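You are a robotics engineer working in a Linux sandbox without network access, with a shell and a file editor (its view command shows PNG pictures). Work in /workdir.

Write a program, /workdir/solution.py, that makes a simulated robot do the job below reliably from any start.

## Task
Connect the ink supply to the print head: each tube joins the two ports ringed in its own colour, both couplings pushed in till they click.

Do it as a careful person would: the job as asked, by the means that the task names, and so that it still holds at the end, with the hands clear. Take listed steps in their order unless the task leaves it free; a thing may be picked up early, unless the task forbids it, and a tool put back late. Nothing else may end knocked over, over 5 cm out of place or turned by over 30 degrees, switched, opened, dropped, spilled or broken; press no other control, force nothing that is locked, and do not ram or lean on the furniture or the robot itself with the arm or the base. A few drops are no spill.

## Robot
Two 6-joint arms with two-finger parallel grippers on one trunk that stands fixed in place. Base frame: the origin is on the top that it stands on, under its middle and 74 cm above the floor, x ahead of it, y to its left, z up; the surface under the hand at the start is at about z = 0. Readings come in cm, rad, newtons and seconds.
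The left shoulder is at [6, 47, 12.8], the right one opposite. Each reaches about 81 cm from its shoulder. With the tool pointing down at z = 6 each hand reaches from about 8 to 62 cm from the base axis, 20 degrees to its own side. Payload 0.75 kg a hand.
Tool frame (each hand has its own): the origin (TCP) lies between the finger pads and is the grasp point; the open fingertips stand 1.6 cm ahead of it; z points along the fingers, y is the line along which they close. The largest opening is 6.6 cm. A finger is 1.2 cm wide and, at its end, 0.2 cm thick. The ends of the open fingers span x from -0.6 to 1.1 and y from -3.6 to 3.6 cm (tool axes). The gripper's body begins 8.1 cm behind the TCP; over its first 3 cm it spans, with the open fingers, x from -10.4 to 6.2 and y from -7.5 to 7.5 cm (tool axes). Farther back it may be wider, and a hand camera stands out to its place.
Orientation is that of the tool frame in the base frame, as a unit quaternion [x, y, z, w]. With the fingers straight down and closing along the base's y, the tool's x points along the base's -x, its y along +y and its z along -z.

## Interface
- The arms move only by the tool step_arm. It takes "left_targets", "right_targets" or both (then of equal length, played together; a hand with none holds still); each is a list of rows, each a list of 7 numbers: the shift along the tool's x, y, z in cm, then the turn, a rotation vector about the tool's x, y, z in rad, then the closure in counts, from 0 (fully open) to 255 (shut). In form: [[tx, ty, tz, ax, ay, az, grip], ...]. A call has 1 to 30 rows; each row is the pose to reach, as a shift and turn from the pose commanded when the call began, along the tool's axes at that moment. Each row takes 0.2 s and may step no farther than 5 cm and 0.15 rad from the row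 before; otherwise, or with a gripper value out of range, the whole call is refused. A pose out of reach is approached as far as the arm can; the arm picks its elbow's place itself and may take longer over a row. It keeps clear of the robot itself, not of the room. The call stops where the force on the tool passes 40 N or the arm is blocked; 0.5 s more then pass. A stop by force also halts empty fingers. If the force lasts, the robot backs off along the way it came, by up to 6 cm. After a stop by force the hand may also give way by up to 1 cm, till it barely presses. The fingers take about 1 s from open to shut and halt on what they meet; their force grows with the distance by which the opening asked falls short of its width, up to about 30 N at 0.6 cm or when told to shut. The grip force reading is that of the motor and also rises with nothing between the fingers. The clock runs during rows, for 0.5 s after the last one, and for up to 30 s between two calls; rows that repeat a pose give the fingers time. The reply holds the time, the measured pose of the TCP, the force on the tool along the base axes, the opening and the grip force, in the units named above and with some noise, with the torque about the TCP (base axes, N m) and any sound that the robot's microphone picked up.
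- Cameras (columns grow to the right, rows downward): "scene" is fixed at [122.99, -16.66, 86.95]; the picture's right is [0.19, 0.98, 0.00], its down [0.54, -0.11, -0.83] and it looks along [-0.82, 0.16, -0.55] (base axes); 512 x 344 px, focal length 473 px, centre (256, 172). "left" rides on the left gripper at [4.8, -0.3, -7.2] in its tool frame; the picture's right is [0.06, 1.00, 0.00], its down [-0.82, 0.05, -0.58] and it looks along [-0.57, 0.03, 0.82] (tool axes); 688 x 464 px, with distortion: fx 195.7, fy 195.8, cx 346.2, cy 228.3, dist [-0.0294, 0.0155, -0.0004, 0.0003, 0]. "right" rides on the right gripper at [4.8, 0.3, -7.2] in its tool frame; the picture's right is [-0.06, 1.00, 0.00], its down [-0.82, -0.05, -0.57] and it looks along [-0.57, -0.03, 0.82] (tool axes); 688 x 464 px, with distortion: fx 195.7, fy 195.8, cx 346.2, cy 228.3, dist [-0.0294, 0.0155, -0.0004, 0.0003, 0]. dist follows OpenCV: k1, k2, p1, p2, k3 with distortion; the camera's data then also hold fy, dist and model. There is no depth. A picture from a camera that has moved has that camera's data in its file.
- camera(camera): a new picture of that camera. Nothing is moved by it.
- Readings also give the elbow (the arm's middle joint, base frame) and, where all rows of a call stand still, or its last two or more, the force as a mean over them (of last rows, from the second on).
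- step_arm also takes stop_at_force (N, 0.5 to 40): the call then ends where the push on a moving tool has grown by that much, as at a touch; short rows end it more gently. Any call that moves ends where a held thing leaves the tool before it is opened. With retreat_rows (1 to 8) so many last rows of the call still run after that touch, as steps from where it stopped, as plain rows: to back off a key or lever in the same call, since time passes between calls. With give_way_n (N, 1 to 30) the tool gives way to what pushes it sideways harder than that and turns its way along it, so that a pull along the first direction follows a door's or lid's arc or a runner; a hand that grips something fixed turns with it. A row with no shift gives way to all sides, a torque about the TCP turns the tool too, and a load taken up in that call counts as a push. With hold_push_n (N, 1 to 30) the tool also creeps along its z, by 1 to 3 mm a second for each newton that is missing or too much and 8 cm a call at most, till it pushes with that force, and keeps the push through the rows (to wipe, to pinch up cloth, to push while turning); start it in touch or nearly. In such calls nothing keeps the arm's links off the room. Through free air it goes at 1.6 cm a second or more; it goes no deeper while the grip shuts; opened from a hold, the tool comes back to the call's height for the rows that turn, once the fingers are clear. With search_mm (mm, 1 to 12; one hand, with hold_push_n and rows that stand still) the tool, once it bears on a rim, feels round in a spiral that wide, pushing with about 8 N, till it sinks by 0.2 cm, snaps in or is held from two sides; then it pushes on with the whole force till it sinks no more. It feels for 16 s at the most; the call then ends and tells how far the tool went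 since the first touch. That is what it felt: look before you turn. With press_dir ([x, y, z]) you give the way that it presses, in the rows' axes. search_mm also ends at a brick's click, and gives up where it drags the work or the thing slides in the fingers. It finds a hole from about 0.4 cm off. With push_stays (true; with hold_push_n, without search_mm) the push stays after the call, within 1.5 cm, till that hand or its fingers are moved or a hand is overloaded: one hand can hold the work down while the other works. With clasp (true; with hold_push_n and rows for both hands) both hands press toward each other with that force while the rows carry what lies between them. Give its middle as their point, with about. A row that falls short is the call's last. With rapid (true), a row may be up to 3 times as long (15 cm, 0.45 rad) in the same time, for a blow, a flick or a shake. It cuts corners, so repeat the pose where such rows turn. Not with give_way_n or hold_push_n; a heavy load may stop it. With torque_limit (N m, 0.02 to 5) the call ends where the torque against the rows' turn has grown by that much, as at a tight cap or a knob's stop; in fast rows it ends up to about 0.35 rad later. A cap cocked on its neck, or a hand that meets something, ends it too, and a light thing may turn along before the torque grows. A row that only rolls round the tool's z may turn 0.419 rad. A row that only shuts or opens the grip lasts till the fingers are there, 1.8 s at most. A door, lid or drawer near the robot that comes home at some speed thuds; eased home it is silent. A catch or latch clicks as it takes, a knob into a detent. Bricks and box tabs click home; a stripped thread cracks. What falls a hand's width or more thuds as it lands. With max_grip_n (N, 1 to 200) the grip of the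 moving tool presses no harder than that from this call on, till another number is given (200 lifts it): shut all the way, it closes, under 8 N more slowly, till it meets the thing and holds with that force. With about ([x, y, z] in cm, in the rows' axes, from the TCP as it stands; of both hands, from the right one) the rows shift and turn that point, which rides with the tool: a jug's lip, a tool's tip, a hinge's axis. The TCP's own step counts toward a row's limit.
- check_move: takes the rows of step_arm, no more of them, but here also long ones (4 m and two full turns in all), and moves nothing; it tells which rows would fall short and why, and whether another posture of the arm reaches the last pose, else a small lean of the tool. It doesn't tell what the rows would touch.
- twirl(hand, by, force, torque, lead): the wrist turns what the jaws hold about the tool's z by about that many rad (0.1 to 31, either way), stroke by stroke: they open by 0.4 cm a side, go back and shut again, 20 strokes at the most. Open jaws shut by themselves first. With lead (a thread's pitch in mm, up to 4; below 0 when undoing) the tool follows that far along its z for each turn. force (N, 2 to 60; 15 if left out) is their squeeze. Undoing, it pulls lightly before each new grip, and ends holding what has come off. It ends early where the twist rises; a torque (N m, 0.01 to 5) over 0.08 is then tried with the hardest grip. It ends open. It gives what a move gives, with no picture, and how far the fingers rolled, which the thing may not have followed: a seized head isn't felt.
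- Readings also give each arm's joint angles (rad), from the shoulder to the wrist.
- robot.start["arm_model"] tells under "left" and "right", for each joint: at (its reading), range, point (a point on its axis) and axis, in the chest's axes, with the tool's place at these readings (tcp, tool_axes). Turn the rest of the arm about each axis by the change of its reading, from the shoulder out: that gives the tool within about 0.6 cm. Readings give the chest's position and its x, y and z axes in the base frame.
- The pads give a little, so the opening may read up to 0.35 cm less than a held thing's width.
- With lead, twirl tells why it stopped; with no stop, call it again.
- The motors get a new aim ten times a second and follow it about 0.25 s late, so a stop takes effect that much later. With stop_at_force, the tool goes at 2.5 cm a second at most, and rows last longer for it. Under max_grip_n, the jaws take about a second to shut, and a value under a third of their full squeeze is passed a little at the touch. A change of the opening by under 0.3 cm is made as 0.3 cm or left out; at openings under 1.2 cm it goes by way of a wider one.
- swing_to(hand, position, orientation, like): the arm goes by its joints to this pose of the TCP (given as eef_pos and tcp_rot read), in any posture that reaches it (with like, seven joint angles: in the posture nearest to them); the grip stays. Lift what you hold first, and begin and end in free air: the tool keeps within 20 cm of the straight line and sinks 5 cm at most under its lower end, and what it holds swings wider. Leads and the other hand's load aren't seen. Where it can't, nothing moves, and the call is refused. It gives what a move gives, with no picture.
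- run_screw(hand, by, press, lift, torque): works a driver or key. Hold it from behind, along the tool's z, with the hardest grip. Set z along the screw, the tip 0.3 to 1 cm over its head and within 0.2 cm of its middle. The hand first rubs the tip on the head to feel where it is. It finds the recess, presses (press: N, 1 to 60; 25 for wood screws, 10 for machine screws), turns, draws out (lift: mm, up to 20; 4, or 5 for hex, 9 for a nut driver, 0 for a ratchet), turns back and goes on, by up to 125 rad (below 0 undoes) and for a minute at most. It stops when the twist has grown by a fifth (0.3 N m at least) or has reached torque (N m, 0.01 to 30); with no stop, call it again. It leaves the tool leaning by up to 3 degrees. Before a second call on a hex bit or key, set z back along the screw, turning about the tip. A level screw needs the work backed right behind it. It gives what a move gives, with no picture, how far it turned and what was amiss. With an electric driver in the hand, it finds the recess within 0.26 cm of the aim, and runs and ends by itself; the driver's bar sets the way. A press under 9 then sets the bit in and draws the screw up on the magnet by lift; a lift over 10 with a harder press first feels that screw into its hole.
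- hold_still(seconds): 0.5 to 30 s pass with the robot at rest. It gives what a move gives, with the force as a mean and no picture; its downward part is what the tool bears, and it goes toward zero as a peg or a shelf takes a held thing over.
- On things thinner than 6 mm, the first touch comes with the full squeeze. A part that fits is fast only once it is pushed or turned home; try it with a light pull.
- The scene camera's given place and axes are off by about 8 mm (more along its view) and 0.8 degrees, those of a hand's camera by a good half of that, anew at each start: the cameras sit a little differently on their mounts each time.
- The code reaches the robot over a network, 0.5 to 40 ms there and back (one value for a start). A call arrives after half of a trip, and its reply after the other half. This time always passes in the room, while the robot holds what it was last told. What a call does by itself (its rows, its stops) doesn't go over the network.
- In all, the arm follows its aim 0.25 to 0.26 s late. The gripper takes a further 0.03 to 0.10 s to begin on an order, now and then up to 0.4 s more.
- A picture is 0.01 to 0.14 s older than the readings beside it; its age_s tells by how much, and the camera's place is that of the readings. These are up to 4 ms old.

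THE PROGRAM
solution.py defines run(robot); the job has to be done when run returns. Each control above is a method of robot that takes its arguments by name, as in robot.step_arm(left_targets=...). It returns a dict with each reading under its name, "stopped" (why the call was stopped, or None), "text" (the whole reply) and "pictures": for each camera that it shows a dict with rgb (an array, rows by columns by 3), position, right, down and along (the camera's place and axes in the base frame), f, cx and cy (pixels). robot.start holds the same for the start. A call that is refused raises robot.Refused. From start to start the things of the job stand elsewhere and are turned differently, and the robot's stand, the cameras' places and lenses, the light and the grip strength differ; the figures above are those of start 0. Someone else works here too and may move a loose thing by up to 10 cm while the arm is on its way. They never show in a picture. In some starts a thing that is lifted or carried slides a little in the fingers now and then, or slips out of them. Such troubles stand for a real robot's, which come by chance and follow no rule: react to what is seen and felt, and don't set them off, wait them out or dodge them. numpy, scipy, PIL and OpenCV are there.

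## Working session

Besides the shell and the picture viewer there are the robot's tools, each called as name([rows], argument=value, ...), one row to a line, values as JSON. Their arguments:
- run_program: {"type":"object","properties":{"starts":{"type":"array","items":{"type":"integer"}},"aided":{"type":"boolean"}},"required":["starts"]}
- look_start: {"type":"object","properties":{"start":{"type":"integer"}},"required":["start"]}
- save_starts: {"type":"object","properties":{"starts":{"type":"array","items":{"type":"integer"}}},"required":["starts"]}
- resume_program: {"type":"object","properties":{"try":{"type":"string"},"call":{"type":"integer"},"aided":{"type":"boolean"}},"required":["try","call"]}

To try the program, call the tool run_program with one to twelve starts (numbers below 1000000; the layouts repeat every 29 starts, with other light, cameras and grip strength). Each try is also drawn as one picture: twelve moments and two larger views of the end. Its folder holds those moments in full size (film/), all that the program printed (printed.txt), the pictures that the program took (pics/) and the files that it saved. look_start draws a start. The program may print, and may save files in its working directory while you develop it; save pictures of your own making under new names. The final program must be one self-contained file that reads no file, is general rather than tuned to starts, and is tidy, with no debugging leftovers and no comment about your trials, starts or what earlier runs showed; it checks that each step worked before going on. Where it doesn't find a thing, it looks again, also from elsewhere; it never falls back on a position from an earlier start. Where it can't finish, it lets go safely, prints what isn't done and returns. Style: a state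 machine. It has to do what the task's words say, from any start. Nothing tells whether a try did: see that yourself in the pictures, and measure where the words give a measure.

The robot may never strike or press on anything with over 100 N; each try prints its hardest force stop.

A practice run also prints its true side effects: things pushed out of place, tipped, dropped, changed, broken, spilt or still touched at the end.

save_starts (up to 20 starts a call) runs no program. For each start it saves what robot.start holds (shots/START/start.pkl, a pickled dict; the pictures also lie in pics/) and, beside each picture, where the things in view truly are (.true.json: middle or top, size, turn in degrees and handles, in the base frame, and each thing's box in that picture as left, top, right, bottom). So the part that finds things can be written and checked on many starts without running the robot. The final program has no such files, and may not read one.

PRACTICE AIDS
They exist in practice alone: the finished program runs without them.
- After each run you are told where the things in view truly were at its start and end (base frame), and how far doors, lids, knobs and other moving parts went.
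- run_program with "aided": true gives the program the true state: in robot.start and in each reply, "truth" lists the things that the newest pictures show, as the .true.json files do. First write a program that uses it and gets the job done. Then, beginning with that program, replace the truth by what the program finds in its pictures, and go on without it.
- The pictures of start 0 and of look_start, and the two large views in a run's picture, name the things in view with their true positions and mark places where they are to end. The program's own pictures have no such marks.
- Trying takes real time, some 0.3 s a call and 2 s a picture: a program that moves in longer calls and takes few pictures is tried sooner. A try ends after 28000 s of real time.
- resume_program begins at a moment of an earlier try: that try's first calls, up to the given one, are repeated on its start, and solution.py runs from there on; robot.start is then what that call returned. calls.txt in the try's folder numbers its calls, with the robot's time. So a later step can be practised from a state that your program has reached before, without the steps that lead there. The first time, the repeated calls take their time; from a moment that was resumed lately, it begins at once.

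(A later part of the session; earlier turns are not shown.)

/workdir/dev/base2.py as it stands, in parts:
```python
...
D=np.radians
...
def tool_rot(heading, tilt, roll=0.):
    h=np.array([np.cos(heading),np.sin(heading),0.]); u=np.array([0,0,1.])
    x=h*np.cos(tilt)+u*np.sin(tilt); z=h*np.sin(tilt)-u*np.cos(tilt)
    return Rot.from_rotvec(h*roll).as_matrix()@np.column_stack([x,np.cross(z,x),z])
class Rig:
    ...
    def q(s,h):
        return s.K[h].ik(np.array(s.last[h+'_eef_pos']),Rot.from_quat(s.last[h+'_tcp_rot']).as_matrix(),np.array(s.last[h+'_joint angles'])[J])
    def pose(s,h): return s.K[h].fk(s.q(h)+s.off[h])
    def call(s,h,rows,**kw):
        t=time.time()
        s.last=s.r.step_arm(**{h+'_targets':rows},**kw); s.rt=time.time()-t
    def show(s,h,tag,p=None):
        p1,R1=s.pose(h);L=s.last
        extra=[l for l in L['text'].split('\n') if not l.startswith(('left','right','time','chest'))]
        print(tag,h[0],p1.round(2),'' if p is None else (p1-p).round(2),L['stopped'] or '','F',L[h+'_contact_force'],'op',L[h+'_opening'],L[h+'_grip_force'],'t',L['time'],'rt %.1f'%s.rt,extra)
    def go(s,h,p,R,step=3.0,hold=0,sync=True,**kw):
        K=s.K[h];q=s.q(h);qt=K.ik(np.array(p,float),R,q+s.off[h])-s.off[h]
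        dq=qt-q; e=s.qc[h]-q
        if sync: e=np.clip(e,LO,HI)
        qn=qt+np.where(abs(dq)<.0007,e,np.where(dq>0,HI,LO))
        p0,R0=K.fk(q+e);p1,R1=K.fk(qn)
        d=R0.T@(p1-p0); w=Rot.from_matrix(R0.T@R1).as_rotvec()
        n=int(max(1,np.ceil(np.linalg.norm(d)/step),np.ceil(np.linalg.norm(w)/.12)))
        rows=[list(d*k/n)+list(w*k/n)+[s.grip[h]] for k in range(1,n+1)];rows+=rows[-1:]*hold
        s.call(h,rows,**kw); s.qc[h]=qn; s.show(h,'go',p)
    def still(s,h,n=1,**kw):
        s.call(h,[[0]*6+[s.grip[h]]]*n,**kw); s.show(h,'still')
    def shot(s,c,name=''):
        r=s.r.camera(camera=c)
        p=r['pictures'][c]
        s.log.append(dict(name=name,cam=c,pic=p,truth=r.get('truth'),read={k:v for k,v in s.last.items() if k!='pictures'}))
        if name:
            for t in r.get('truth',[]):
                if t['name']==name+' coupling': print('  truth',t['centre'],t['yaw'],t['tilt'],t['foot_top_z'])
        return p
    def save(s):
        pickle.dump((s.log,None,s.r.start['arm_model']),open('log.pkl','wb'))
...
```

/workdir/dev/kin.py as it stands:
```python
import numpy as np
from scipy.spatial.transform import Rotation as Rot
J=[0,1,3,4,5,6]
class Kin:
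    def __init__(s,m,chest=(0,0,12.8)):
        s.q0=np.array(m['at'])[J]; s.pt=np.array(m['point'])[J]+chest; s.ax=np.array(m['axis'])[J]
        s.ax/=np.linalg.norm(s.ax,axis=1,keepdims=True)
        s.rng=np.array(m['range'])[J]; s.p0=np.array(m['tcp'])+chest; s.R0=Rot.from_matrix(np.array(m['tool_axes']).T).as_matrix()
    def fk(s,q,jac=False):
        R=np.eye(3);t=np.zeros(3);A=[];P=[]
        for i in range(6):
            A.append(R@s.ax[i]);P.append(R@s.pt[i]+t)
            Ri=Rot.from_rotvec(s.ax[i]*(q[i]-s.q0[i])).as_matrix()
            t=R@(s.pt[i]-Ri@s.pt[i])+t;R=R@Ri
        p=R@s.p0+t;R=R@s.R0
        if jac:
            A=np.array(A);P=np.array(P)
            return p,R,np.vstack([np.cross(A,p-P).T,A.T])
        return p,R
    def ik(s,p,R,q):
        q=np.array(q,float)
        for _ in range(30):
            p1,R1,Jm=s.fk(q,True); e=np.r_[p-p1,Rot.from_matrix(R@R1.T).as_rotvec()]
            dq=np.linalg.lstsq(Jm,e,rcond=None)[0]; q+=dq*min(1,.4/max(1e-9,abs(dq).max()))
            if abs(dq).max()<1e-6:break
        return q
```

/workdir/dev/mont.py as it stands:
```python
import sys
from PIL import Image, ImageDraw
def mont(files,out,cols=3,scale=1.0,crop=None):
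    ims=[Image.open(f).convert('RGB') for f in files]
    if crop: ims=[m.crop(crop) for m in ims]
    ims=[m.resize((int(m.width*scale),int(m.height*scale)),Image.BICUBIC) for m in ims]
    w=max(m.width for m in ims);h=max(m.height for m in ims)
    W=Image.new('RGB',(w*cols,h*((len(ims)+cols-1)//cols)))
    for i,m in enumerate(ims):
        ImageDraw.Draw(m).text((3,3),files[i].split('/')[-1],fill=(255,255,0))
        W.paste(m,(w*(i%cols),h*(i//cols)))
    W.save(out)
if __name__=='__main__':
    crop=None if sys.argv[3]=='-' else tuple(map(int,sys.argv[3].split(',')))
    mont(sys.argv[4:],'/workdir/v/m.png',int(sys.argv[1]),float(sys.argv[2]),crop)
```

resume_program(try="005_start11", call=25, aided=true)

```text
start 11: the program ran to its end; ended at 34 s after 26 calls; force stops 0; side effects: none; picture: runs/006_start11/film.png
truly, at the start (base frame, cm): yellow ink tube middle [42.1, -1.0, 0.3]; yellow coupling middle [42.2, -27.2, 0.7], turned -180.0 degrees; yellow coupling middle [42.2, 25.3, 0.7], turned 0.0 degrees; black ink tube middle [38.0, -2.1, 0.3]; black coupling middle [37.9, -28.4, 0.7], turned 180.0 degrees; black coupling middle [38.3, 24.2, 0.7], turned -1.0 degrees; green ink tube middle [35.8, 10.9, 0.3]; green coupling middle [34.8, -15.3, 0.7], turned 178.0 degrees; green coupling middle [36.7, 37.2, 0.7], turned 179.0 degrees; pink ink tube middle [30.8, 4.7, 0.3]; pink coupling middle [30.6, -21.6, 0.7], turned 0.0 degrees; pink coupling middle [30.8, 30.9, 0.7], turned 180.0 degrees; white ink tube middle [21.2, 10.8, 0.3]; white coupling middle [22.5, -15.4, 0.7], turned -164.0 degrees; white coupling middle [19.9, 37.1, 0.7], turned 2.0 degrees; blue ink tube middle [25.4, -1.7, 0.3]
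truly, at the end (base frame, cm): yellow ink tube middle [42.1, -1.0, 0.3]; yellow coupling middle [42.2, -27.2, 0.7], turned -180.0 degrees; yellow coupling middle [42.2, 25.3, 0.7], turned 0.0 degrees; black ink tube middle [38.0, -2.1, 0.3]; black coupling middle [37.8, -28.4, 0.7], turned 180.0 degrees; black coupling middle [38.3, 24.2, 0.7], turned -1.0 degrees; green ink tube middle [36.0, 10.9, 0.3]; green coupling middle [35.0, -15.3, 0.7], turned 174.0 degrees; green coupling middle [36.8, 37.2, 0.7], turned -2.0 degrees; pink ink tube middle [32.5, -4.6, 0.6]; pink coupling middle [29.2, -28.1, 0.7], turned -14.0 degrees; pink coupling middle [19.0, 7.6, 0.7], turned -89.0 degrees; white ink tube middle [21.2, 10.8, 0.3]; white coupling middle [22.5, -15.4, 0.7], turned -3.0 degrees; white coupling middle [19.9, 37.1, 0.7], turned 2.0 degrees; blue ink tube middle [25.4, -1.7, 0.3]
eft_contact_force', 'left_wrist_torque', 'left_opening', 'left_grip_force', 'left_joint angles', 'left_elbow', 'right_eef_pos', 'right_tcp_rot', 'right_contact_force', 'right_wrist_torque', 'right_opening', 'right_grip_force', 'right_joint angles', 'right_elbow', 'chest position', 'chest axes', 'taken', 'truth', 'pictures', 'arm_model'])
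go r [ 22.27 -12.59   9.49] [ 1.27 -0.59  0.49]  F [10.7, 0.0, 9.0] op 6.61 0.0 t 22.6 rt 2.4 []
go l [19.91  5.4   6.25] [ 0.11 -0.05  0.7 ]  F [7.6, -14.6, -3.0] op 6.58 0.1 t 23.8 rt 2.4 []
go l [19.33  5.42  5.93] [ 0.13 -0.03  0.38]  F [3.9, -5.4, 1.7] op 6.58 0.0 t 24.5 rt 0.9 []
go l [19.2   5.34  5.93] [-0.   -0.11  0.38]  F [-5.4, 8.7, -0.7] op 6.58 0.0 t 25.3 rt 0.6 []
  truth [29.2, -28.1, 0.7] -14.0 90 [-0.2, 1.7]
  truth [19.0, 7.6, 0.7] -89.0 88 [-0.3, 1.8]
go l [18.82  5.35  5.69] [ 0.02 -0.1   0.14]  F [1.4, -0.8, 4.1] op 6.58 0.0 t 26.0 rt 0.8 []
  truth [29.2, -28.1, 0.7] -14.0 90 [-0.2, 1.7]
  truth [19.0, 7.6, 0.7] -89.0 88 [-0.3, 1.8]
go l [18.46  5.52  5.52] [-0.09  0.07 -0.03]  F [7.2, -13.8, -2.8] op 6.58 0.1 t 26.8 rt 0.7 []
go l [18.21  5.4   5.61] [-0.09 -0.05  0.06]  F [6.2, -12.4, -3.1] op 6.58 0.1 t 27.5 rt 1.0 []
  truth [29.2, -28.1, 0.7] -14.0 90 [-0.2, 1.7]
  truth [19.0, 7.6, 0.7] -89.0 88 [-0.3, 1.8]
go l [17.86  5.42  5.45] [-0.19 -0.03 -0.1 ]  F [8.7, -13.7, -3.3] op 6.58 0.1 t 28.2 rt 0.8 []
go l [17.82  5.46  5.54] [ 0.02  0.01 -0.01]  F [6.7, -13.4, -4.0] op 6.58 0.0 t 28.9 rt 0.7 []
  truth [29.2, -28.1, 0.7] -14.0 90 [-0.2, 1.7]
  truth [19.0, 7.6, 0.7] -89.0 88 [-0.3, 1.8]
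go l [17.67  5.43  5.6 ] [ 0.12 -0.02  0.05]  F [9.1, -12.9, -4.6] op 6.58 0.2 t 29.7 rt 0.8 []
go l [17.67  5.44  5.61] [ 0.37 -0.01  0.06]  F [10.3, -15.6, -4.2] op 6.58 0.0 t 30.4 rt 0.6 []
  truth [29.2, -28.1, 0.7] -14.0 90 [-0.2, 1.7]
  truth [19.0, 7.6, 0.7] -89.0 88 [-0.3, 1.8]
go l [17.68  5.49  5.63] [0.63 0.04 0.08]  F [13.4, -15.3, -1.9] op 6.54 0.1 t 31.2 rt 0.6 []
go l [17.67  5.49  5.63] [0.87 0.04 0.08]  F [4.5, 4.2, 0.9] op 6.51 0.1 t 31.9 rt 0.6 []
  truth [29.2, -28.1, 0.7] -14.0 90 [-0.2, 1.7]
  truth [19.0, 7.6, 0.7] -89.0 88 [-0.3, 1.8]
still l [17.69  6.03  5.53]   F [9.1, 1.6, 6.8] op 2.27 2.2 t 33.3 rt 0.9 []
  truth [29.2, -28.1, 0.7] -14.0 90 [-0.2, 1.7]
  truth [19.0, 7.6, 0.7] -89.0 88 [-0.3, 1.8]
go l [18.04  4.95 10.71] [-1.76 -0.5   0.16]  F [1.3, -1.5, -6.5] op 2.2 0.0 t 34.4 rt 1.0 []
  truth [29.2, -28.1, 0.7] -14.0 90 [-0.2, 1.7]
  truth [19.0, 7.6, 0.7] -89.0 88 [-0.3, 1.8]
```

```bash
cd /workdir; sed -i 's/hold=0,sync=True/hold=0,sync=False/' dev/base2.py
cat > dev/e4.py <<'EOF'
def run(robot):
    g=Rig(robot,{'left':D([-1.97,-.94,.22,3.15,1.8,-2.79]),'right':D([.42,.1,-.05,-1.81,.65,-.55])})
    h='left';R=tool_rot(D(180),D(35));g.grip[h]=255
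    g.go('right',[21,-12,9],tool_rot(D(90),D(70)))
    p=np.array([15.9+2.9,5.45,5.55])
    g.go(h,p+[1,0,0],R);g.go(h,p+[.4,0,0],R,sync=True);g.go(h,p+[.4,0,0],R,sync=True);g.shot(h,'pink');g.shot('right')
    for k in range(9):
        g.go(h,p+[-.25*k,0,0],R)
        if k%2==0:g.shot(h,'pink')
        if g.last['stopped']: break
    g.shot('right')
    g.grip[h]=170;g.still(h);g.shot(h,'pink')
    g.go(h,p+[1,0,5],R);g.shot(h,'pink');g.shot('right')
    g.save()
EOF
cat dev/kin.py dev/vis.py dev/base2.py dev/e4.py > solution.py
```

```text
(no output)
```

resume_program(try="005_start11", call=25, aided=true)

```text
start 11: the program ran to its end; ended at 34 s after 26 calls; force stops 0; side effects: none; picture: runs/007_start11/film.png
truly, at the start (base frame, cm): yellow ink tube middle [42.1, -1.0, 0.3]; yellow coupling middle [42.2, -27.2, 0.7], turned -180.0 degrees; yellow coupling middle [42.2, 25.3, 0.7], turned 0.0 degrees; black ink tube middle [38.0, -2.1, 0.3]; black coupling middle [37.9, -28.4, 0.7], turned 180.0 degrees; black coupling middle [38.3, 24.2, 0.7], turned -1.0 degrees; green ink tube middle [35.8, 10.9, 0.3]; green coupling middle [34.8, -15.3, 0.7], turned 178.0 degrees; green coupling middle [36.7, 37.2, 0.7], turned 179.0 degrees; pink ink tube middle [30.8, 4.7, 0.3]; pink coupling middle [30.6, -21.6, 0.7], turned 0.0 degrees; pink coupling middle [30.8, 30.9, 0.7], turned 180.0 degrees; white ink tube middle [21.2, 10.8, 0.3]; white coupling middle [22.5, -15.4, 0.7], turned -164.0 degrees; white coupling middle [19.9, 37.1, 0.7], turned 2.0 degrees; blue ink tube middle [25.4, -1.7, 0.3]
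truly, at the end (base frame, cm): yellow ink tube middle [42.1, -1.0, 0.3]; yellow coupling middle [42.2, -27.2, 0.7], turned -180.0 degrees; yellow coupling middle [42.2, 25.3, 0.7], turned 0.0 degrees; black ink tube middle [38.0, -2.1, 0.3]; black coupling middle [37.8, -28.4, 0.7], turned 180.0 degrees; black coupling middle [38.3, 24.2, 0.7], turned -1.0 degrees; green ink tube middle [36.0, 10.9, 0.3]; green coupling middle [35.0, -15.3, 0.7], turned 172.0 degrees; green coupling middle [36.8, 37.2, 0.7], turned -2.0 degrees; pink ink tube middle [32.2, -4.7, 0.6]; pink coupling middle [29.1, -28.1, 0.7], turned -14.0 degrees; pink coupling middle [18.2, 7.2, 0.7], turned -84.0 degrees; white ink tube middle [21.2, 10.8, 0.3]; white coupling middle [22.5, -15.4, 0.7], turned -163.0 degrees; white coupling middle [19.9, 37.1, 0.7], turned 2.0 degrees; blue ink tube middle [25.4, -1.7, 0.3]
go r [ 22.27 -12.6    9.44] [ 1.27 -0.6   0.44]  F [5.8, 2.8, 6.5] op 6.61 0.0 t 22.6 rt 2.0 []
go l [20.    5.42  6.23] [ 0.2  -0.03  0.68]  F [7.9, -14.5, -3.2] op 1.26 32.7 t 23.4 rt 1.6 []
go l [19.23  5.36  5.97] [ 0.03 -0.09  0.42]  F [3.4, -4.5, 2.2] op 1.26 32.8 t 24.1 rt 1.8 []
go l [19.23  5.42  5.85] [ 0.03 -0.03  0.3 ]  F [1.3, -3.2, 3.5] op 1.26 33.0 t 24.9 rt 1.6 []
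  truth [29.6, -28.1, 0.7] -12.0 90 [0.0, 1.4]
  truth [18.6, 5.5, 4.5] -107.0 89 [3.7, 5.3]
go l [18.8   5.42  5.6 ] [-0.   -0.03  0.05]  F [3.4, -4.8, 1.7] op 1.26 32.9 t 25.6 rt 1.5 []
  truth [29.6, -28.1, 0.7] -12.0 90 [0.0, 1.4]
  truth [18.2, 5.6, 4.3] -101.0 89 [3.5, 5.1]
go l [18.83  5.44  5.86] [ 0.28 -0.01  0.31]  F [8.5, -12.0, -4.9] op 1.26 33.3 t 26.5 rt 1.4 []
go l [18.82  5.51  5.82] [0.52 0.06 0.27]  F [2.3, -0.8, 2.3] op 1.26 32.6 t 27.2 rt 1.8 []
  truth [29.6, -28.1, 0.7] -12.0 90 [0.0, 1.4]
  truth [18.2, 5.6, 4.5] -108.0 89 [3.7, 5.3]
go l [18.82  5.57  5.69] [0.77 0.12 0.14]  F [8.1, -6.1, 2.6] op 1.26 33.4 t 27.9 rt 1.5 []
go l [18.78  5.64  5.48] [ 0.98  0.19 -0.07]  F [9.1, -10.8, 0.5] op 1.26 33.2 t 28.7 rt 1.1 []
  truth [29.6, -28.1, 0.7] -12.0 90 [0.0, 1.4]
  truth [18.1, 5.8, 4.1] -106.0 89 [3.4, 4.9]
go l [18.82  5.78  5.8 ] [1.27 0.33 0.25]  F [13.1, -13.9, -8.5] op 1.26 33.4 t 29.6 rt 1.3 []
go l [18.8   5.73  5.68] [1.5  0.28 0.13]  F [8.7, -5.8, 1.6] op 1.26 33.2 t 30.3 rt 1.7 []
  truth [29.6, -28.1, 0.7] -13.0 90 [0.0, 1.4]
  truth [18.2, 5.9, 4.3] -111.0 88 [3.5, 5.1]
go l [18.82  5.89  5.57] [1.77 0.44 0.02]  F [8.3, -3.7, -1.0] op 1.26 33.2 t 31.1 rt 1.2 []
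go l [18.83  5.91  5.61] [2.03 0.46 0.06]  F [14.1, -12.3, -6.1] op 1.26 32.6 t 31.8 rt 1.1 []
  truth [29.6, -28.1, 0.7] -13.0 90 [0.0, 1.4]
  truth [18.2, 6.0, 4.3] -112.0 88 [3.5, 5.1]
still l [17.67  5.54  5.85]   F [10.7, -14.4, -5.4] op 2.24 0.1 t 32.8 rt 1.8 []
  truth [29.3, -28.1, 0.7] -14.0 90 [-0.2, 1.6]
  truth [18.2, 7.3, 0.7] -88.0 88 [-0.2, 1.7]
go l [20.06  5.57 11.14] [0.26 0.12 0.59]  F [0.5, -1.9, -6.7] op 2.24 0.0 t 33.9 rt 1.9 []
  truth [29.1, -28.1, 0.7] -14.0 90 [-0.3, 1.7]
  truth [18.2, 7.2, 0.7] -84.0 89 [-0.3, 1.7]
```

```bash
cd /workdir; python3 dev/mont.py 4 3 270,120,420,260 $(ls runs/007_start11/pics/*left.png | grep -v 000_ | head -8); cp v/m.png v/a.png;  python3 dev/mont.py 3 2.5 240,20,480,200 $(ls runs/007_start11/pics/*right.png | grep -v 000_); python3 -c "
from PIL import Image
a=Image.open('v/a.png');b=Image.open('v/m.png');W=Image.new('RGB',(1800,a.height+b.height));W.paste(a,(0,0));W.paste(b,(0,a.height));W.save('v/m.png')"
```

```text
(no output)
```

View /workdir/v/m.png

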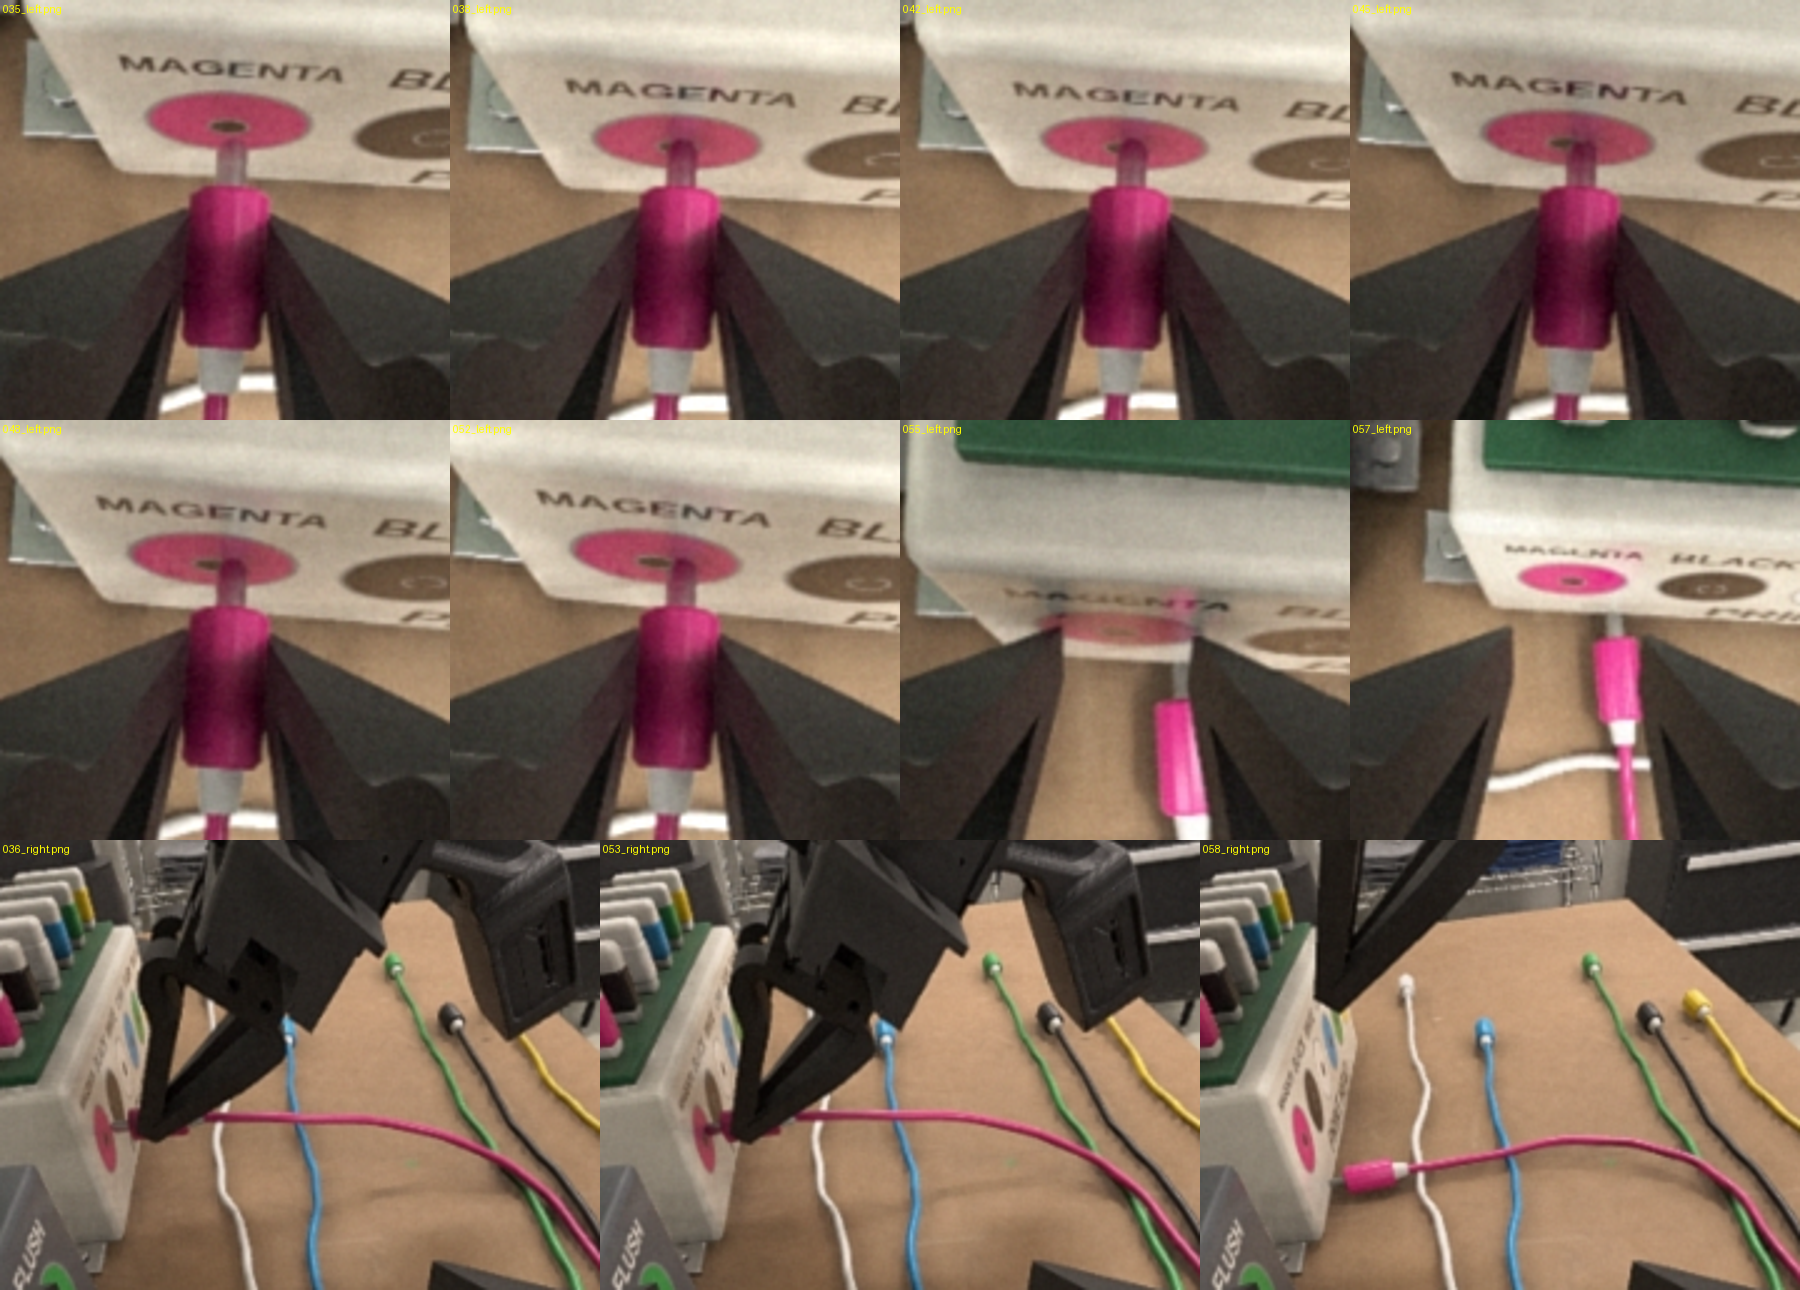

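```bash
cd /workdir; cat > dev/e4.py <<'EOF'
def run(robot):
    g=Rig(robot,{'left':D([-1.97,-.94,.22,3.15,1.8,-2.79]),'right':D([.42,.1,-.05,-1.81,.65,-.55])})
    h='left';R=tool_rot(D(180),D(35));g.grip[h]=255
    p=np.array([15.9+2.9,5.45,5.55])
    for off in ([0,0],[-.1,0],[-.35,0],[-.1,.3],[-.1,-.3]):
        o=np.r_[0,off]
        g.go(h,p+o+[2,0,.5],R,sync=True);g.go(h,p+o+[1,0,.3],R,sync=True);g.go(h,p+o+[.3,0,0],R,sync=True);g.go(h,p+o+[.2,0,0],R,sync=True);g.shot(h,'pink')
        g.still(h,3,hold_push_n=15,search_mm=5,press_dir=list(R.T@[-1,0,0]));g.shot(h,'pink')
        if g.pose(h)[0][0]<18.4: 
            print('IN')
            g.qc[h]=g.q(h)
            for k in range(6):
                g.call(h,[list(R.T@[1,0,0])+[0,0,0,255]]);g.show(h,'pull')
                if g.pose(h)[0][0]>19:break
            g.shot(h,'pink')
            if g.pose(h)[0][0]<19:break
    g.save()
EOF
cat dev/kin.py dev/vis.py dev/base2.py dev/e4.py > solution.py
```

```text
(no output)
```

resume_program(try="005_start11", call=25, aided=true)

```text
start 11: the program ran to its end; ended at 124 s after 47 calls; force stops 1, the hardest at 40 N; side effects: il pink tube b is still touched; picture: runs/008_start11/film.png
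truly, at the start (base frame, cm): yellow ink tube middle [42.1, -1.0, 0.3]; yellow coupling middle [42.2, -27.2, 0.7], turned -180.0 degrees; yellow coupling middle [42.2, 25.3, 0.7], turned 0.0 degrees; black ink tube middle [38.0, -2.1, 0.3]; black coupling middle [37.9, -28.4, 0.7], turned 180.0 degrees; black coupling middle [38.3, 24.2, 0.7], turned -1.0 degrees; green ink tube middle [35.8, 10.9, 0.3]; green coupling middle [34.8, -15.3, 0.7], turned 178.0 degrees; green coupling middle [36.7, 37.2, 0.7], turned 179.0 degrees; pink ink tube middle [30.8, 4.7, 0.3]; pink coupling middle [30.6, -21.6, 0.7], turned 0.0 degrees; pink coupling middle [30.8, 30.9, 0.7], turned 180.0 degrees; white ink tube middle [21.2, 10.8, 0.3]; white coupling middle [22.5, -15.4, 0.7], turned -164.0 degrees; white coupling middle [19.9, 37.1, 0.7], turned 2.0 degrees; blue ink tube middle [25.4, -1.7, 0.3]
truly, at the end (base frame, cm): yellow ink tube middle [42.1, -1.0, 0.3]; yellow coupling middle [42.2, -27.2, 0.7], turned -180.0 degrees; yellow coupling middle [42.2, 25.3, 0.7], turned 0.0 degrees; black ink tube middle [38.1, -2.1, 0.3]; black coupling middle [37.8, -28.4, 0.7], turned -178.0 degrees; black coupling middle [38.3, 24.2, 0.7], turned -166.0 degrees; green ink tube middle [36.0, 10.9, 0.3]; green coupling middle [35.2, -15.4, 0.7], turned 172.0 degrees; green coupling middle [36.9, 37.2, 0.7], turned -2.0 degrees; pink ink tube middle [32.3, -5.5, 1.0]; pink coupling middle [29.3, -28.3, 0.7], turned -16.0 degrees; pink coupling middle [18.0, 5.7, 3.6], turned -42.0 degrees; white ink tube middle [21.2, 10.8, 0.3]; white coupling middle [22.5, -15.4, 0.7], turned -164.0 degrees; white coupling middle [19.9, 37.1, 0.7], turned 2.0 degrees; blue ink tube middle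 [25.4, -1.7, 0.3]
.8, 8.1, 3.2] op 1.26 33.2 t 81.6 rt 26.1 ['the left tool went since the first touch: [-0.42, 0.09, -0.42]']
  truth [29.5, -28.3, 0.7] -15.0 90 [-0.1, 1.5]
  truth [17.7, 5.6, 3.7] -17.0 99 [2.6, 4.8]
IN
pull l [18.21  5.41  4.95]   F [2.1, 16.6, -0.1] op 1.26 32.9 t 82.3 rt 1.2 []
pull l [18.26  5.37  4.95]   F [-2.6, 20.4, -2.0] op 1.26 33.5 t 83.0 rt 1.1 []
pull l [18.27  5.33  4.91]   F [-6.7, 22.6, -0.5] op 1.26 32.6 t 83.8 rt 1.5 []
pull l [18.31  5.27  4.89]   F [-10.7, 24.4, -1.9] op 1.26 32.8 t 84.5 rt 1.4 []
pull l [19.56  4.58  5.52]   F [-7.2, 10.8, 1.5] op 1.26 33.1 t 85.2 rt 1.7 []
  truth [29.4, -28.3, 0.7] -15.0 90 [-0.1, 1.5]
  truth [19.0, 4.6, 4.2] -23.0 100 [3.1, 5.3]
go l [21.2   5.32  5.61] [ 0.4  -0.03 -0.74]  F [-6.3, 11.1, 0.4] op 1.26 32.9 t 86.0 rt 2.0 []
go l [19.91  5.31  5.12] [ 0.11 -0.04 -1.03]  F [8.1, -14.8, -4.1] op 1.26 33.2 t 86.7 rt 1.6 []
go l [19.16  5.36  5.85] [0.06 0.01 0.  ]  F [6.8, -13.6, -3.2] op 1.26 33.0 t 87.4 rt 2.1 []
go l [19.01  5.3   5.83] [ 0.01 -0.05 -0.02]  F [7.8, -13.0, -3.4] op 1.26 33.4 t 88.1 rt 1.3 []
  truth [29.4, -28.4, 0.7] -16.0 90 [-0.1, 1.5]
  truth [18.5, 5.4, 4.6] -37.0 100 [3.4, 5.7]
still l [18.4   5.44  4.98]   F [12.4, 13.9, 6.8] op 1.26 32.6 t 106.1 rt 29.3 ['the left tool went since the first touch: [-0.29, 0.13, -0.88]']
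  truth [29.4, -28.4, 0.7] -16.0 90 [-0.1, 1.5]
  truth [17.9, 5.6, 3.7] -25.0 98 [2.6, 4.8]
go l [18.49  5.17  4.87] [-2.31 -0.18 -0.88]  F [-1.8, 22.8, -5.6] op 1.26 32.8 t 106.8 rt 1.5 []
go l [18.7   4.57  5.75] [-1.1  -0.78  0.2 ]  F [9.0, -8.3, -5.4] op 1.26 33.1 t 107.5 rt 1.7 []
go l [18.69  4.7   5.72] [-0.41 -0.65  0.47]  F [9.8, -14.5, -3.1] op 1.26 32.3 t 108.2 rt 1.5 []
go l [18.66  5.29  5.31] [-0.34 -0.06  0.06]  F [0.7, -0.4, 1.3] op 1.26 33.1 t 109.0 rt 1.5 []
  truth [29.4, -28.4, 0.7] -16.0 90 [-0.1, 1.5]
  truth [18.1, 5.4, 4.1] -38.0 100 [2.9, 5.2]
still l [18.45  5.58  4.86]  stopped in row 3 (left hand): the force on the tool passed its limit at 40 N (the readings are from after the stop); the commanded pose is now the measured one F [-0.7, 0.9, -1.6] op 1.26 32.9 t 124.0 rt 22.3 ['the left tool went since the first touch: [-0.21, -0.07, 0.04]', 'stops so far: 1, the hardest at 40 N', 'stopped in row 3 (left hand): the force on the tool passed its limit at 40 N (the readings are from after the stop); the commanded pose is now the measured one']
  truth [29.3, -28.3, 0.7] -16.0 90 [-0.1, 1.6]
  truth [18.0, 5.7, 3.6] -42.0 102 [2.3, 4.8]
```

```bash
cd /workdir; grep -v -e '-28\.' runs/008_start11/printed.txt | cut -c1-420 | head -40
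```

```text
go l [20.93  5.38  6.95] [ 0.13 -0.07  0.9 ]  F [1.6, -1.9, -7.0] op 1.26 33.0 t 22.1 rt 1.8 []
go l [19.84  5.48  6.1 ] [0.04 0.03 0.25]  F [4.7, -7.5, -0.2] op 1.26 32.6 t 22.8 rt 1.9 []
go l [19.12  5.47  5.56] [0.02 0.02 0.01]  F [4.6, -7.0, 0.5] op 1.26 33.1 t 23.5 rt 2.6 []
go l [19.07  5.46  6.07] [0.07 0.01 0.52]  F [8.5, -14.5, -3.8] op 1.26 33.2 t 24.3 rt 2.3 []
  truth [18.4, 5.6, 4.7] -112.0 89 [4.0, 5.5]
still l [18.27  5.6   5.49]  stopped in row 3 (left hand): it sank and bears again, or is held from two sides; the commanded pose is now the measured one F [-1.6, 2.0, -0.9] op 1.26 32.8 t 41.5 rt 29.8 ['the left tool went since the first touch: [-0.52, -0.02, -0.52]', 'stopped in row 3 (left hand): it sank and bears again, or is held from two sides; the commanded pose is now the measured one']
  truth [17.7, 5.6, 4.1] -162.0 86 [3.3, 5.0]
IN
pull l [18.29  5.57  5.48]   F [-10.9, 11.7, -3.5] op 1.26 33.4 t 42.3 rt 1.1 []
pull l [20.31  5.77  5.88]   F [-5.7, 9.3, 0.4] op 1.26 32.9 t 43.0 rt 1.4 []
  truth [19.7, 5.8, 4.5] -164.0 86 [3.7, 5.4]
go l [21.01  5.3   5.57] [ 0.21 -0.05 -0.48]  F [-7.0, 10.8, 0.3] op 1.26 32.3 t 44.0 rt 2.9 []
go l [19.82  5.22  5.1 ] [ 0.02 -0.13 -0.75]  F [8.2, -13.9, -3.3] op 1.26 33.4 t 44.7 rt 2.0 []
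go l [19.02  5.31  5.64] [-0.08 -0.04  0.09]  F [7.7, -14.1, -3.9] op 1.26 32.7 t 45.4 rt 2.3 []
go l [18.98  5.37  5.58] [-0.02  0.02  0.03]  F [8.0, -13.2, -3.8] op 1.26 33.3 t 46.1 rt 1.5 []
  truth [18.4, 5.5, 4.2] -99.0 89 [3.5, 5.0]
still l [18.26  5.57  5.48]  stopped in row 3 (left hand): it sank and bears again, or is held from two sides; the commanded pose is now the measured one F [-2.7, 4.5, -1.0] op 1.26 32.9 t 59.0 rt 19.1 ['the left tool went since the first touch: [-0.52, 0.12, 0.04]', 'stopped in row 3 (left hand): it sank and bears again, or is held from two sides; the commanded pose is now the measured one']
  truth [17.7, 5.6, 4.1] -125.0 87 [3.2, 5.0]
IN
pull l [18.27  5.55  5.48]   F [-10.1, 11.5, -4.7] op 1.26 33.4 t 59.7 rt 1.3 []
pull l [20.37  5.8   5.89]   F [-5.3, 10.5, 0.4] op 1.26 32.6 t 60.4 rt 1.9 []
  truth [19.8, 5.8, 4.5] -129.0 87 [3.7, 5.4]
go l [21.    5.05  5.55] [ 0.2  -0.05 -0.5 ]  F [-7.8, 11.5, -0.3] op 1.26 33.4 t 61.3 rt 2.3 []
go l [19.79  5.04  5.07] [-0.01 -0.06 -0.78]  F [8.1, -14.3, -3.6] op 1.26 32.8 t 62.0 rt 1.5 []
go l [19.    5.07  5.61] [-0.1  -0.03  0.06]  F [7.7, -13.5, -4.3] op 1.26 33.3 t 62.7 rt 1.6 []
go l [18.97  5.09  5.58] [-0.03 -0.01  0.03]  F [8.0, -14.0, -3.8] op 1.26 33.0 t 63.4 rt 1.4 []
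  truth [18.3, 5.2, 4.3] -100.0 89 [3.5, 5.0]
still l [18.21  5.42  4.96]   F [10.8, 8.1, 3.2] op 1.26 33.2 t 81.6 rt 26.1 ['the left tool went since the first touch: [-0.42, 0.09, -0.42]']
  truth [17.7, 5.6, 3.7] -17.0 99 [2.6, 4.8]
IN
pull l [18.21  5.41  4.95]   F [2.1, 16.6, -0.1] op 1.26 32.9 t 82.3 rt 1.2 []
pull l [18.26  5.37  4.95]   F [-2.6, 20.4, -2.0] op 1.26 33.5 t 83.0 rt 1.1 []
pull l [18.27  5.33  4.91]   F [-6.7, 22.6, -0.5] op 1.26 32.6 t 83.8 rt 1.5 []
pull l [18.31  5.27  4.89]   F [-10.7, 24.4, -1.9] op 1.26 32.8 t 84.5 rt 1.4 []
pull l [19.56  4.58  5.52]   F [-7.2, 10.8, 1.5] op 1.26 33.1 t 85.2 rt 1.7 []
  truth [19.0, 4.6, 4.2] -23.0 100 [3.1, 5.3]
go l [21.2   5.32  5.61] [ 0.4  -0.03 -0.74]  F [-6.3, 11.1, 0.4] op 1.26 32.9 t 86.0 rt 2.0 []
go l [19.91  5.31  5.12] [ 0.11 -0.04 -1.03]  F [8.1, -14.8, -4.1] op 1.26 33.2 t 86.7 rt 1.6 []
go l [19.16  5.36  5.85] [0.06 0.01 0.  ]  F [6.8, -13.6, -3.2] op 1.26 33.0 t 87.4 rt 2.1 []
go l [19.01  5.3   5.83] [ 0.01 -0.05 -0.02]  F [7.8, -13.0, -3.4] op 1.26 33.4 t 88.1 rt 1.3 []
```

```bash
cd /workdir; python3 dev/mont.py 4 3 270,120,420,260 $(ls runs/008_start11/pics/*left.png | grep -v 000_ | head -8)
cat > dev/e4.py <<'EOF'
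def run(robot):
    g=Rig(robot,{'left':D([-1.97,-.94,.22,3.15,1.8,-2.79]),'right':D([.42,.1,-.05,-1.81,.65,-.55])})
    h='left';R=tool_rot(D(180),D(35));g.grip[h]=255
    for F in (10,15,20,25,30):
        g.still(h,8,hold_push_n=F,press_dir=list(R.T@[-1,0,0]));g.shot(h,'pink')
        if g.pose(h)[0][0]<18.1: break
    print(g.last['text'])
    g.grip[h]=170;g.still(h);g.shot(h,'pink')
    g.save()
EOF
cat dev/kin.py dev/vis.py dev/base2.py dev/e4.py > solution.py; sed -n 24,36p runs/008_start11/calls.txt
```

```text
24 21.3 s camera
25 21.4 s camera
26 22.1 s step_arm
27 22.8 s step_arm
28 23.5 s step_arm
29 24.3 s step_arm
30 24.3 s camera
31 41.5 s step_arm
32 41.6 s camera
33 42.3 s step_arm
34 43.0 s step_arm
35 43.0 s camera
36 44.0 s step_arm
```

View /workdir/v/m.png

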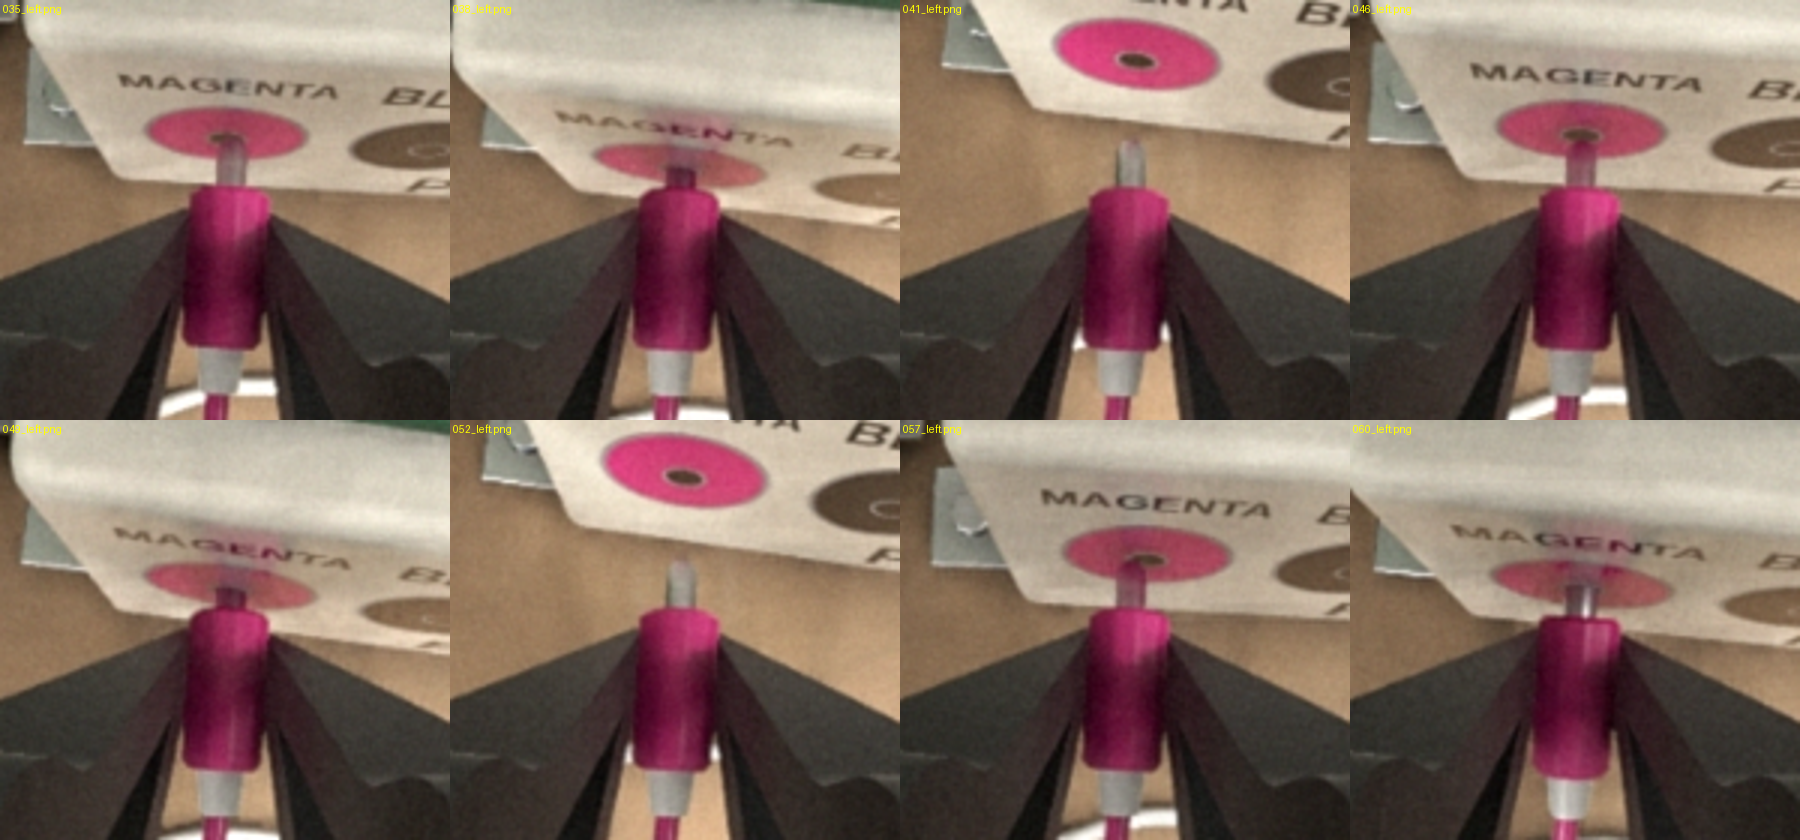

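resume_program(try="008_start11", call=32, aided=true)

```text
start 11: the program ran to its end; ended at 53 s after 12 calls; force stops 0; side effects: none; picture: runs/009_start11/film.png
truly, at the start (base frame, cm): yellow ink tube middle [42.1, -1.0, 0.3]; yellow coupling middle [42.2, -27.2, 0.7], turned -180.0 degrees; yellow coupling middle [42.2, 25.3, 0.7], turned 0.0 degrees; black ink tube middle [38.0, -2.1, 0.3]; black coupling middle [37.9, -28.4, 0.7], turned 180.0 degrees; black coupling middle [38.3, 24.2, 0.7], turned -1.0 degrees; green ink tube middle [35.8, 10.9, 0.3]; green coupling middle [34.8, -15.3, 0.7], turned 178.0 degrees; green coupling middle [36.7, 37.2, 0.7], turned 179.0 degrees; pink ink tube middle [30.8, 4.7, 0.3]; pink coupling middle [30.6, -21.6, 0.7], turned 0.0 degrees; pink coupling middle [30.8, 30.9, 0.7], turned 180.0 degrees; white ink tube middle [21.2, 10.8, 0.3]; white coupling middle [22.5, -15.4, 0.7], turned -164.0 degrees; white coupling middle [19.9, 37.1, 0.7], turned 2.0 degrees; blue ink tube middle [25.4, -1.7, 0.3]
truly, at the end (base frame, cm): yellow ink tube middle [42.1, -1.0, 0.3]; yellow coupling middle [42.2, -27.2, 0.7], turned -180.0 degrees; yellow coupling middle [42.2, 25.3, 0.7], turned 0.0 degrees; black ink tube middle [38.0, -2.1, 0.3]; black coupling middle [37.8, -28.4, 0.7], turned 180.0 degrees; black coupling middle [38.3, 24.2, 0.7], turned -1.0 degrees; green ink tube middle [36.0, 10.9, 0.3]; green coupling middle [35.0, -15.3, 0.7], turned 172.0 degrees; green coupling middle [36.8, 37.2, 0.7], turned -2.0 degrees; pink ink tube middle [32.3, -4.5, 0.6]; pink coupling middle [29.4, -28.2, 0.7], turned -14.0 degrees; pink coupling middle [18.5, 9.1, 0.7], turned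 -101.0 degrees; white ink tube middle [21.2, 10.8, 0.3]; white coupling middle [22.5, -15.4, 0.7], turned -4.0 degrees; white coupling middle [19.9, 37.1, 0.7], turned 2.0 degrees; blue ink tube middle [25.4, -1.7, 0.3]
still l [18.26  5.63  5.51]   F [12.3, -8.5, 6.5] op 1.26 33.2 t 43.7 rt 3.0 []
  truth [29.6, -28.2, 0.7] 167.0 90 [0.0, 1.4]
  truth [17.7, 5.7, 4.2] -169.0 86 [3.3, 5.0]
still l [18.26  5.68  5.54]   F [18.0, -8.1, 7.7] op 1.26 33.2 t 45.9 rt 2.7 []
  truth [29.6, -28.2, 0.7] 167.0 90 [0.0, 1.5]
  truth [17.7, 5.7, 4.2] -171.0 85 [3.3, 5.1]
still l [18.25  5.72  5.51]   F [22.0, -5.1, 10.3] op 1.26 32.8 t 48.0 rt 3.2 []
  truth [29.6, -28.2, 0.7] 167.0 90 [0.0, 1.5]
  truth [17.7, 5.8, 4.1] -168.0 86 [3.3, 5.0]
still l [18.11  5.85  5.33]  stopped in row 7 (left hand): the arm was blocked; the commanded pose is now the measured one F [-2.7, 5.3, -0.9] op 1.26 32.4 t 49.9 rt 3.0 ['stops so far: 1', 'stopped in row 7 (left hand): the arm was blocked; the commanded pose is now the measured one']
  truth [29.6, -28.2, 0.7] 166.0 90 [0.0, 1.4]
  truth [17.7, 5.8, 4.0] -55.0 91 [3.2, 4.7]
still l [18.09  5.83  4.96]   F [17.5, 4.2, 10.9] op 1.26 33.0 t 52.0 rt 3.7 ['stops so far: 1']
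  truth [29.6, -28.2, 0.7] -14.0 90 [0.0, 1.4]
  truth [17.7, 5.9, 3.6] -6.0 101 [2.5, 4.8]
time: 52.0
left_eef_pos: [17.7, 5.59, 3.85]
left_tcp_rot: [-0.105, 0.97, -0.06, -0.211]
left_contact_force: [17.5, 4.2, 10.9]
left_mean force: [11.03, 1.02, 8.22]
left_wrist_torque: [0.22, 0.37, -0.37]
left_opening: 1.26
left_grip_force: 33.0
left_joint angles: [1.096, 0.414, 0.0, 1.717, 0.497, 1.105, 1.063]
left_elbow: [14.02, 31.41, 37.89]
right_eef_pos: [22.67, -12.18, 12.5]
right_tcp_rot: [0.653, 0.621, 0.313, -0.299]
right_contact_force: [1.2, 1.1, -1.9]
right_mean force: [0.57, 0.41, -0.94]
right_wrist_torque: [0.01, 0.02, -0.05]
right_opening: 6.61
right_grip_force: 0.1
right_joint angles: [0.88, -0.155, 0.0, 2.384, 1.339, 0.501, 1.4]
right_elbow: [6.81, -45.99, 43.42]
left joints allow a turn about the tool's z of: [4.014, -1.92]
chest position: [-0.02, 0.02, 12.79]
chest axes: [[1.0, 0.0, 0.0001], [0.0, 1.0, 0.0], [-0.0001, 0.0, 1.0]]
stops so far: 1
still l [17.81  5.43  5.02]   F [15.6, 2.0, 5.6] op 2.24 0.1 t 53.0 rt 2.0 ['stops so far: 1']
  truth [29.4, -28.2, 0.7] -14.0 90 [-0.2, 1.6]
  truth [18.5, 9.1, 0.7] -101.0 88 [-0.2, 1.7]
```

```bash
cd /workdir; cat >> dev/base2.py <<'EOF'
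def jgo(g,h,qn,n=None,hold=0,tag='j',**kw):
    K=g.K[h];p0,R0=K.fk(g.qc[h])
    rows=[];n=n or int(max(1,np.ceil(abs(qn-g.qc[h]).max()/.05)))
    for k in range(1,n+1):
        p1,R1=K.fk(g.qc[h]+(qn-g.qc[h])*k/n)
        rows.append(list(R0.T@(p1-p0))+list(Rot.from_matrix(R0.T@R1).as_rotvec())+[g.grip[h]])
    g.call(h,rows+rows[-1:]*hold,**kw);g.qc[h]=qn.copy()
    if g.last['stopped']: g.qc[h]=g.q(h)
    g.log.append(dict(h=h,qc=g.qc[h].copy(),q=g.q(h),read={k:v for k,v in g.last.items() if k not in('pictures','truth')}))
    if tag:g.show(h,tag)
EOF
cat > dev/e5.py <<'EOF'
def run(robot):
    g=Rig(robot,{'left':D([-1.97,-.94,.22,3.15,1.8,-2.79]),'right':D([.42,.1,-.05,-1.81,.65,-.55])})
    h='left';g.grip[h]=255;q0=g.q(h);K=g.K[h]
    KP=np.array([43,265,227,78,37,10.4])
    p,R,Jm=K.fk(q0+g.off[h],True);tip=np.array([-2.4,0,-1.3])
    Jt=(Jm[:3]+np.cross(Jm[3:].T,tip).T)/100
    for F in (0,3,6,9,12,15,18,21,24,27):
        jgo(g,h,q0+Jt.T@[-F,0,0]/KP,hold=3,tag='F%d'%F)
        print('   dq',((g.q(h)-q0)*1000).round(),'e',((g.qc[h]-g.q(h))*1000).round(),g.last.get('left_mean force'),g.last['left_wrist_torque'])
        if g.last['stopped']:break
    g.shot(h,'pink')
    g.save()
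EOF
cat dev/kin.py dev/vis.py dev/base2.py dev/e5.py > solution.py
```

```text
(no output)
```

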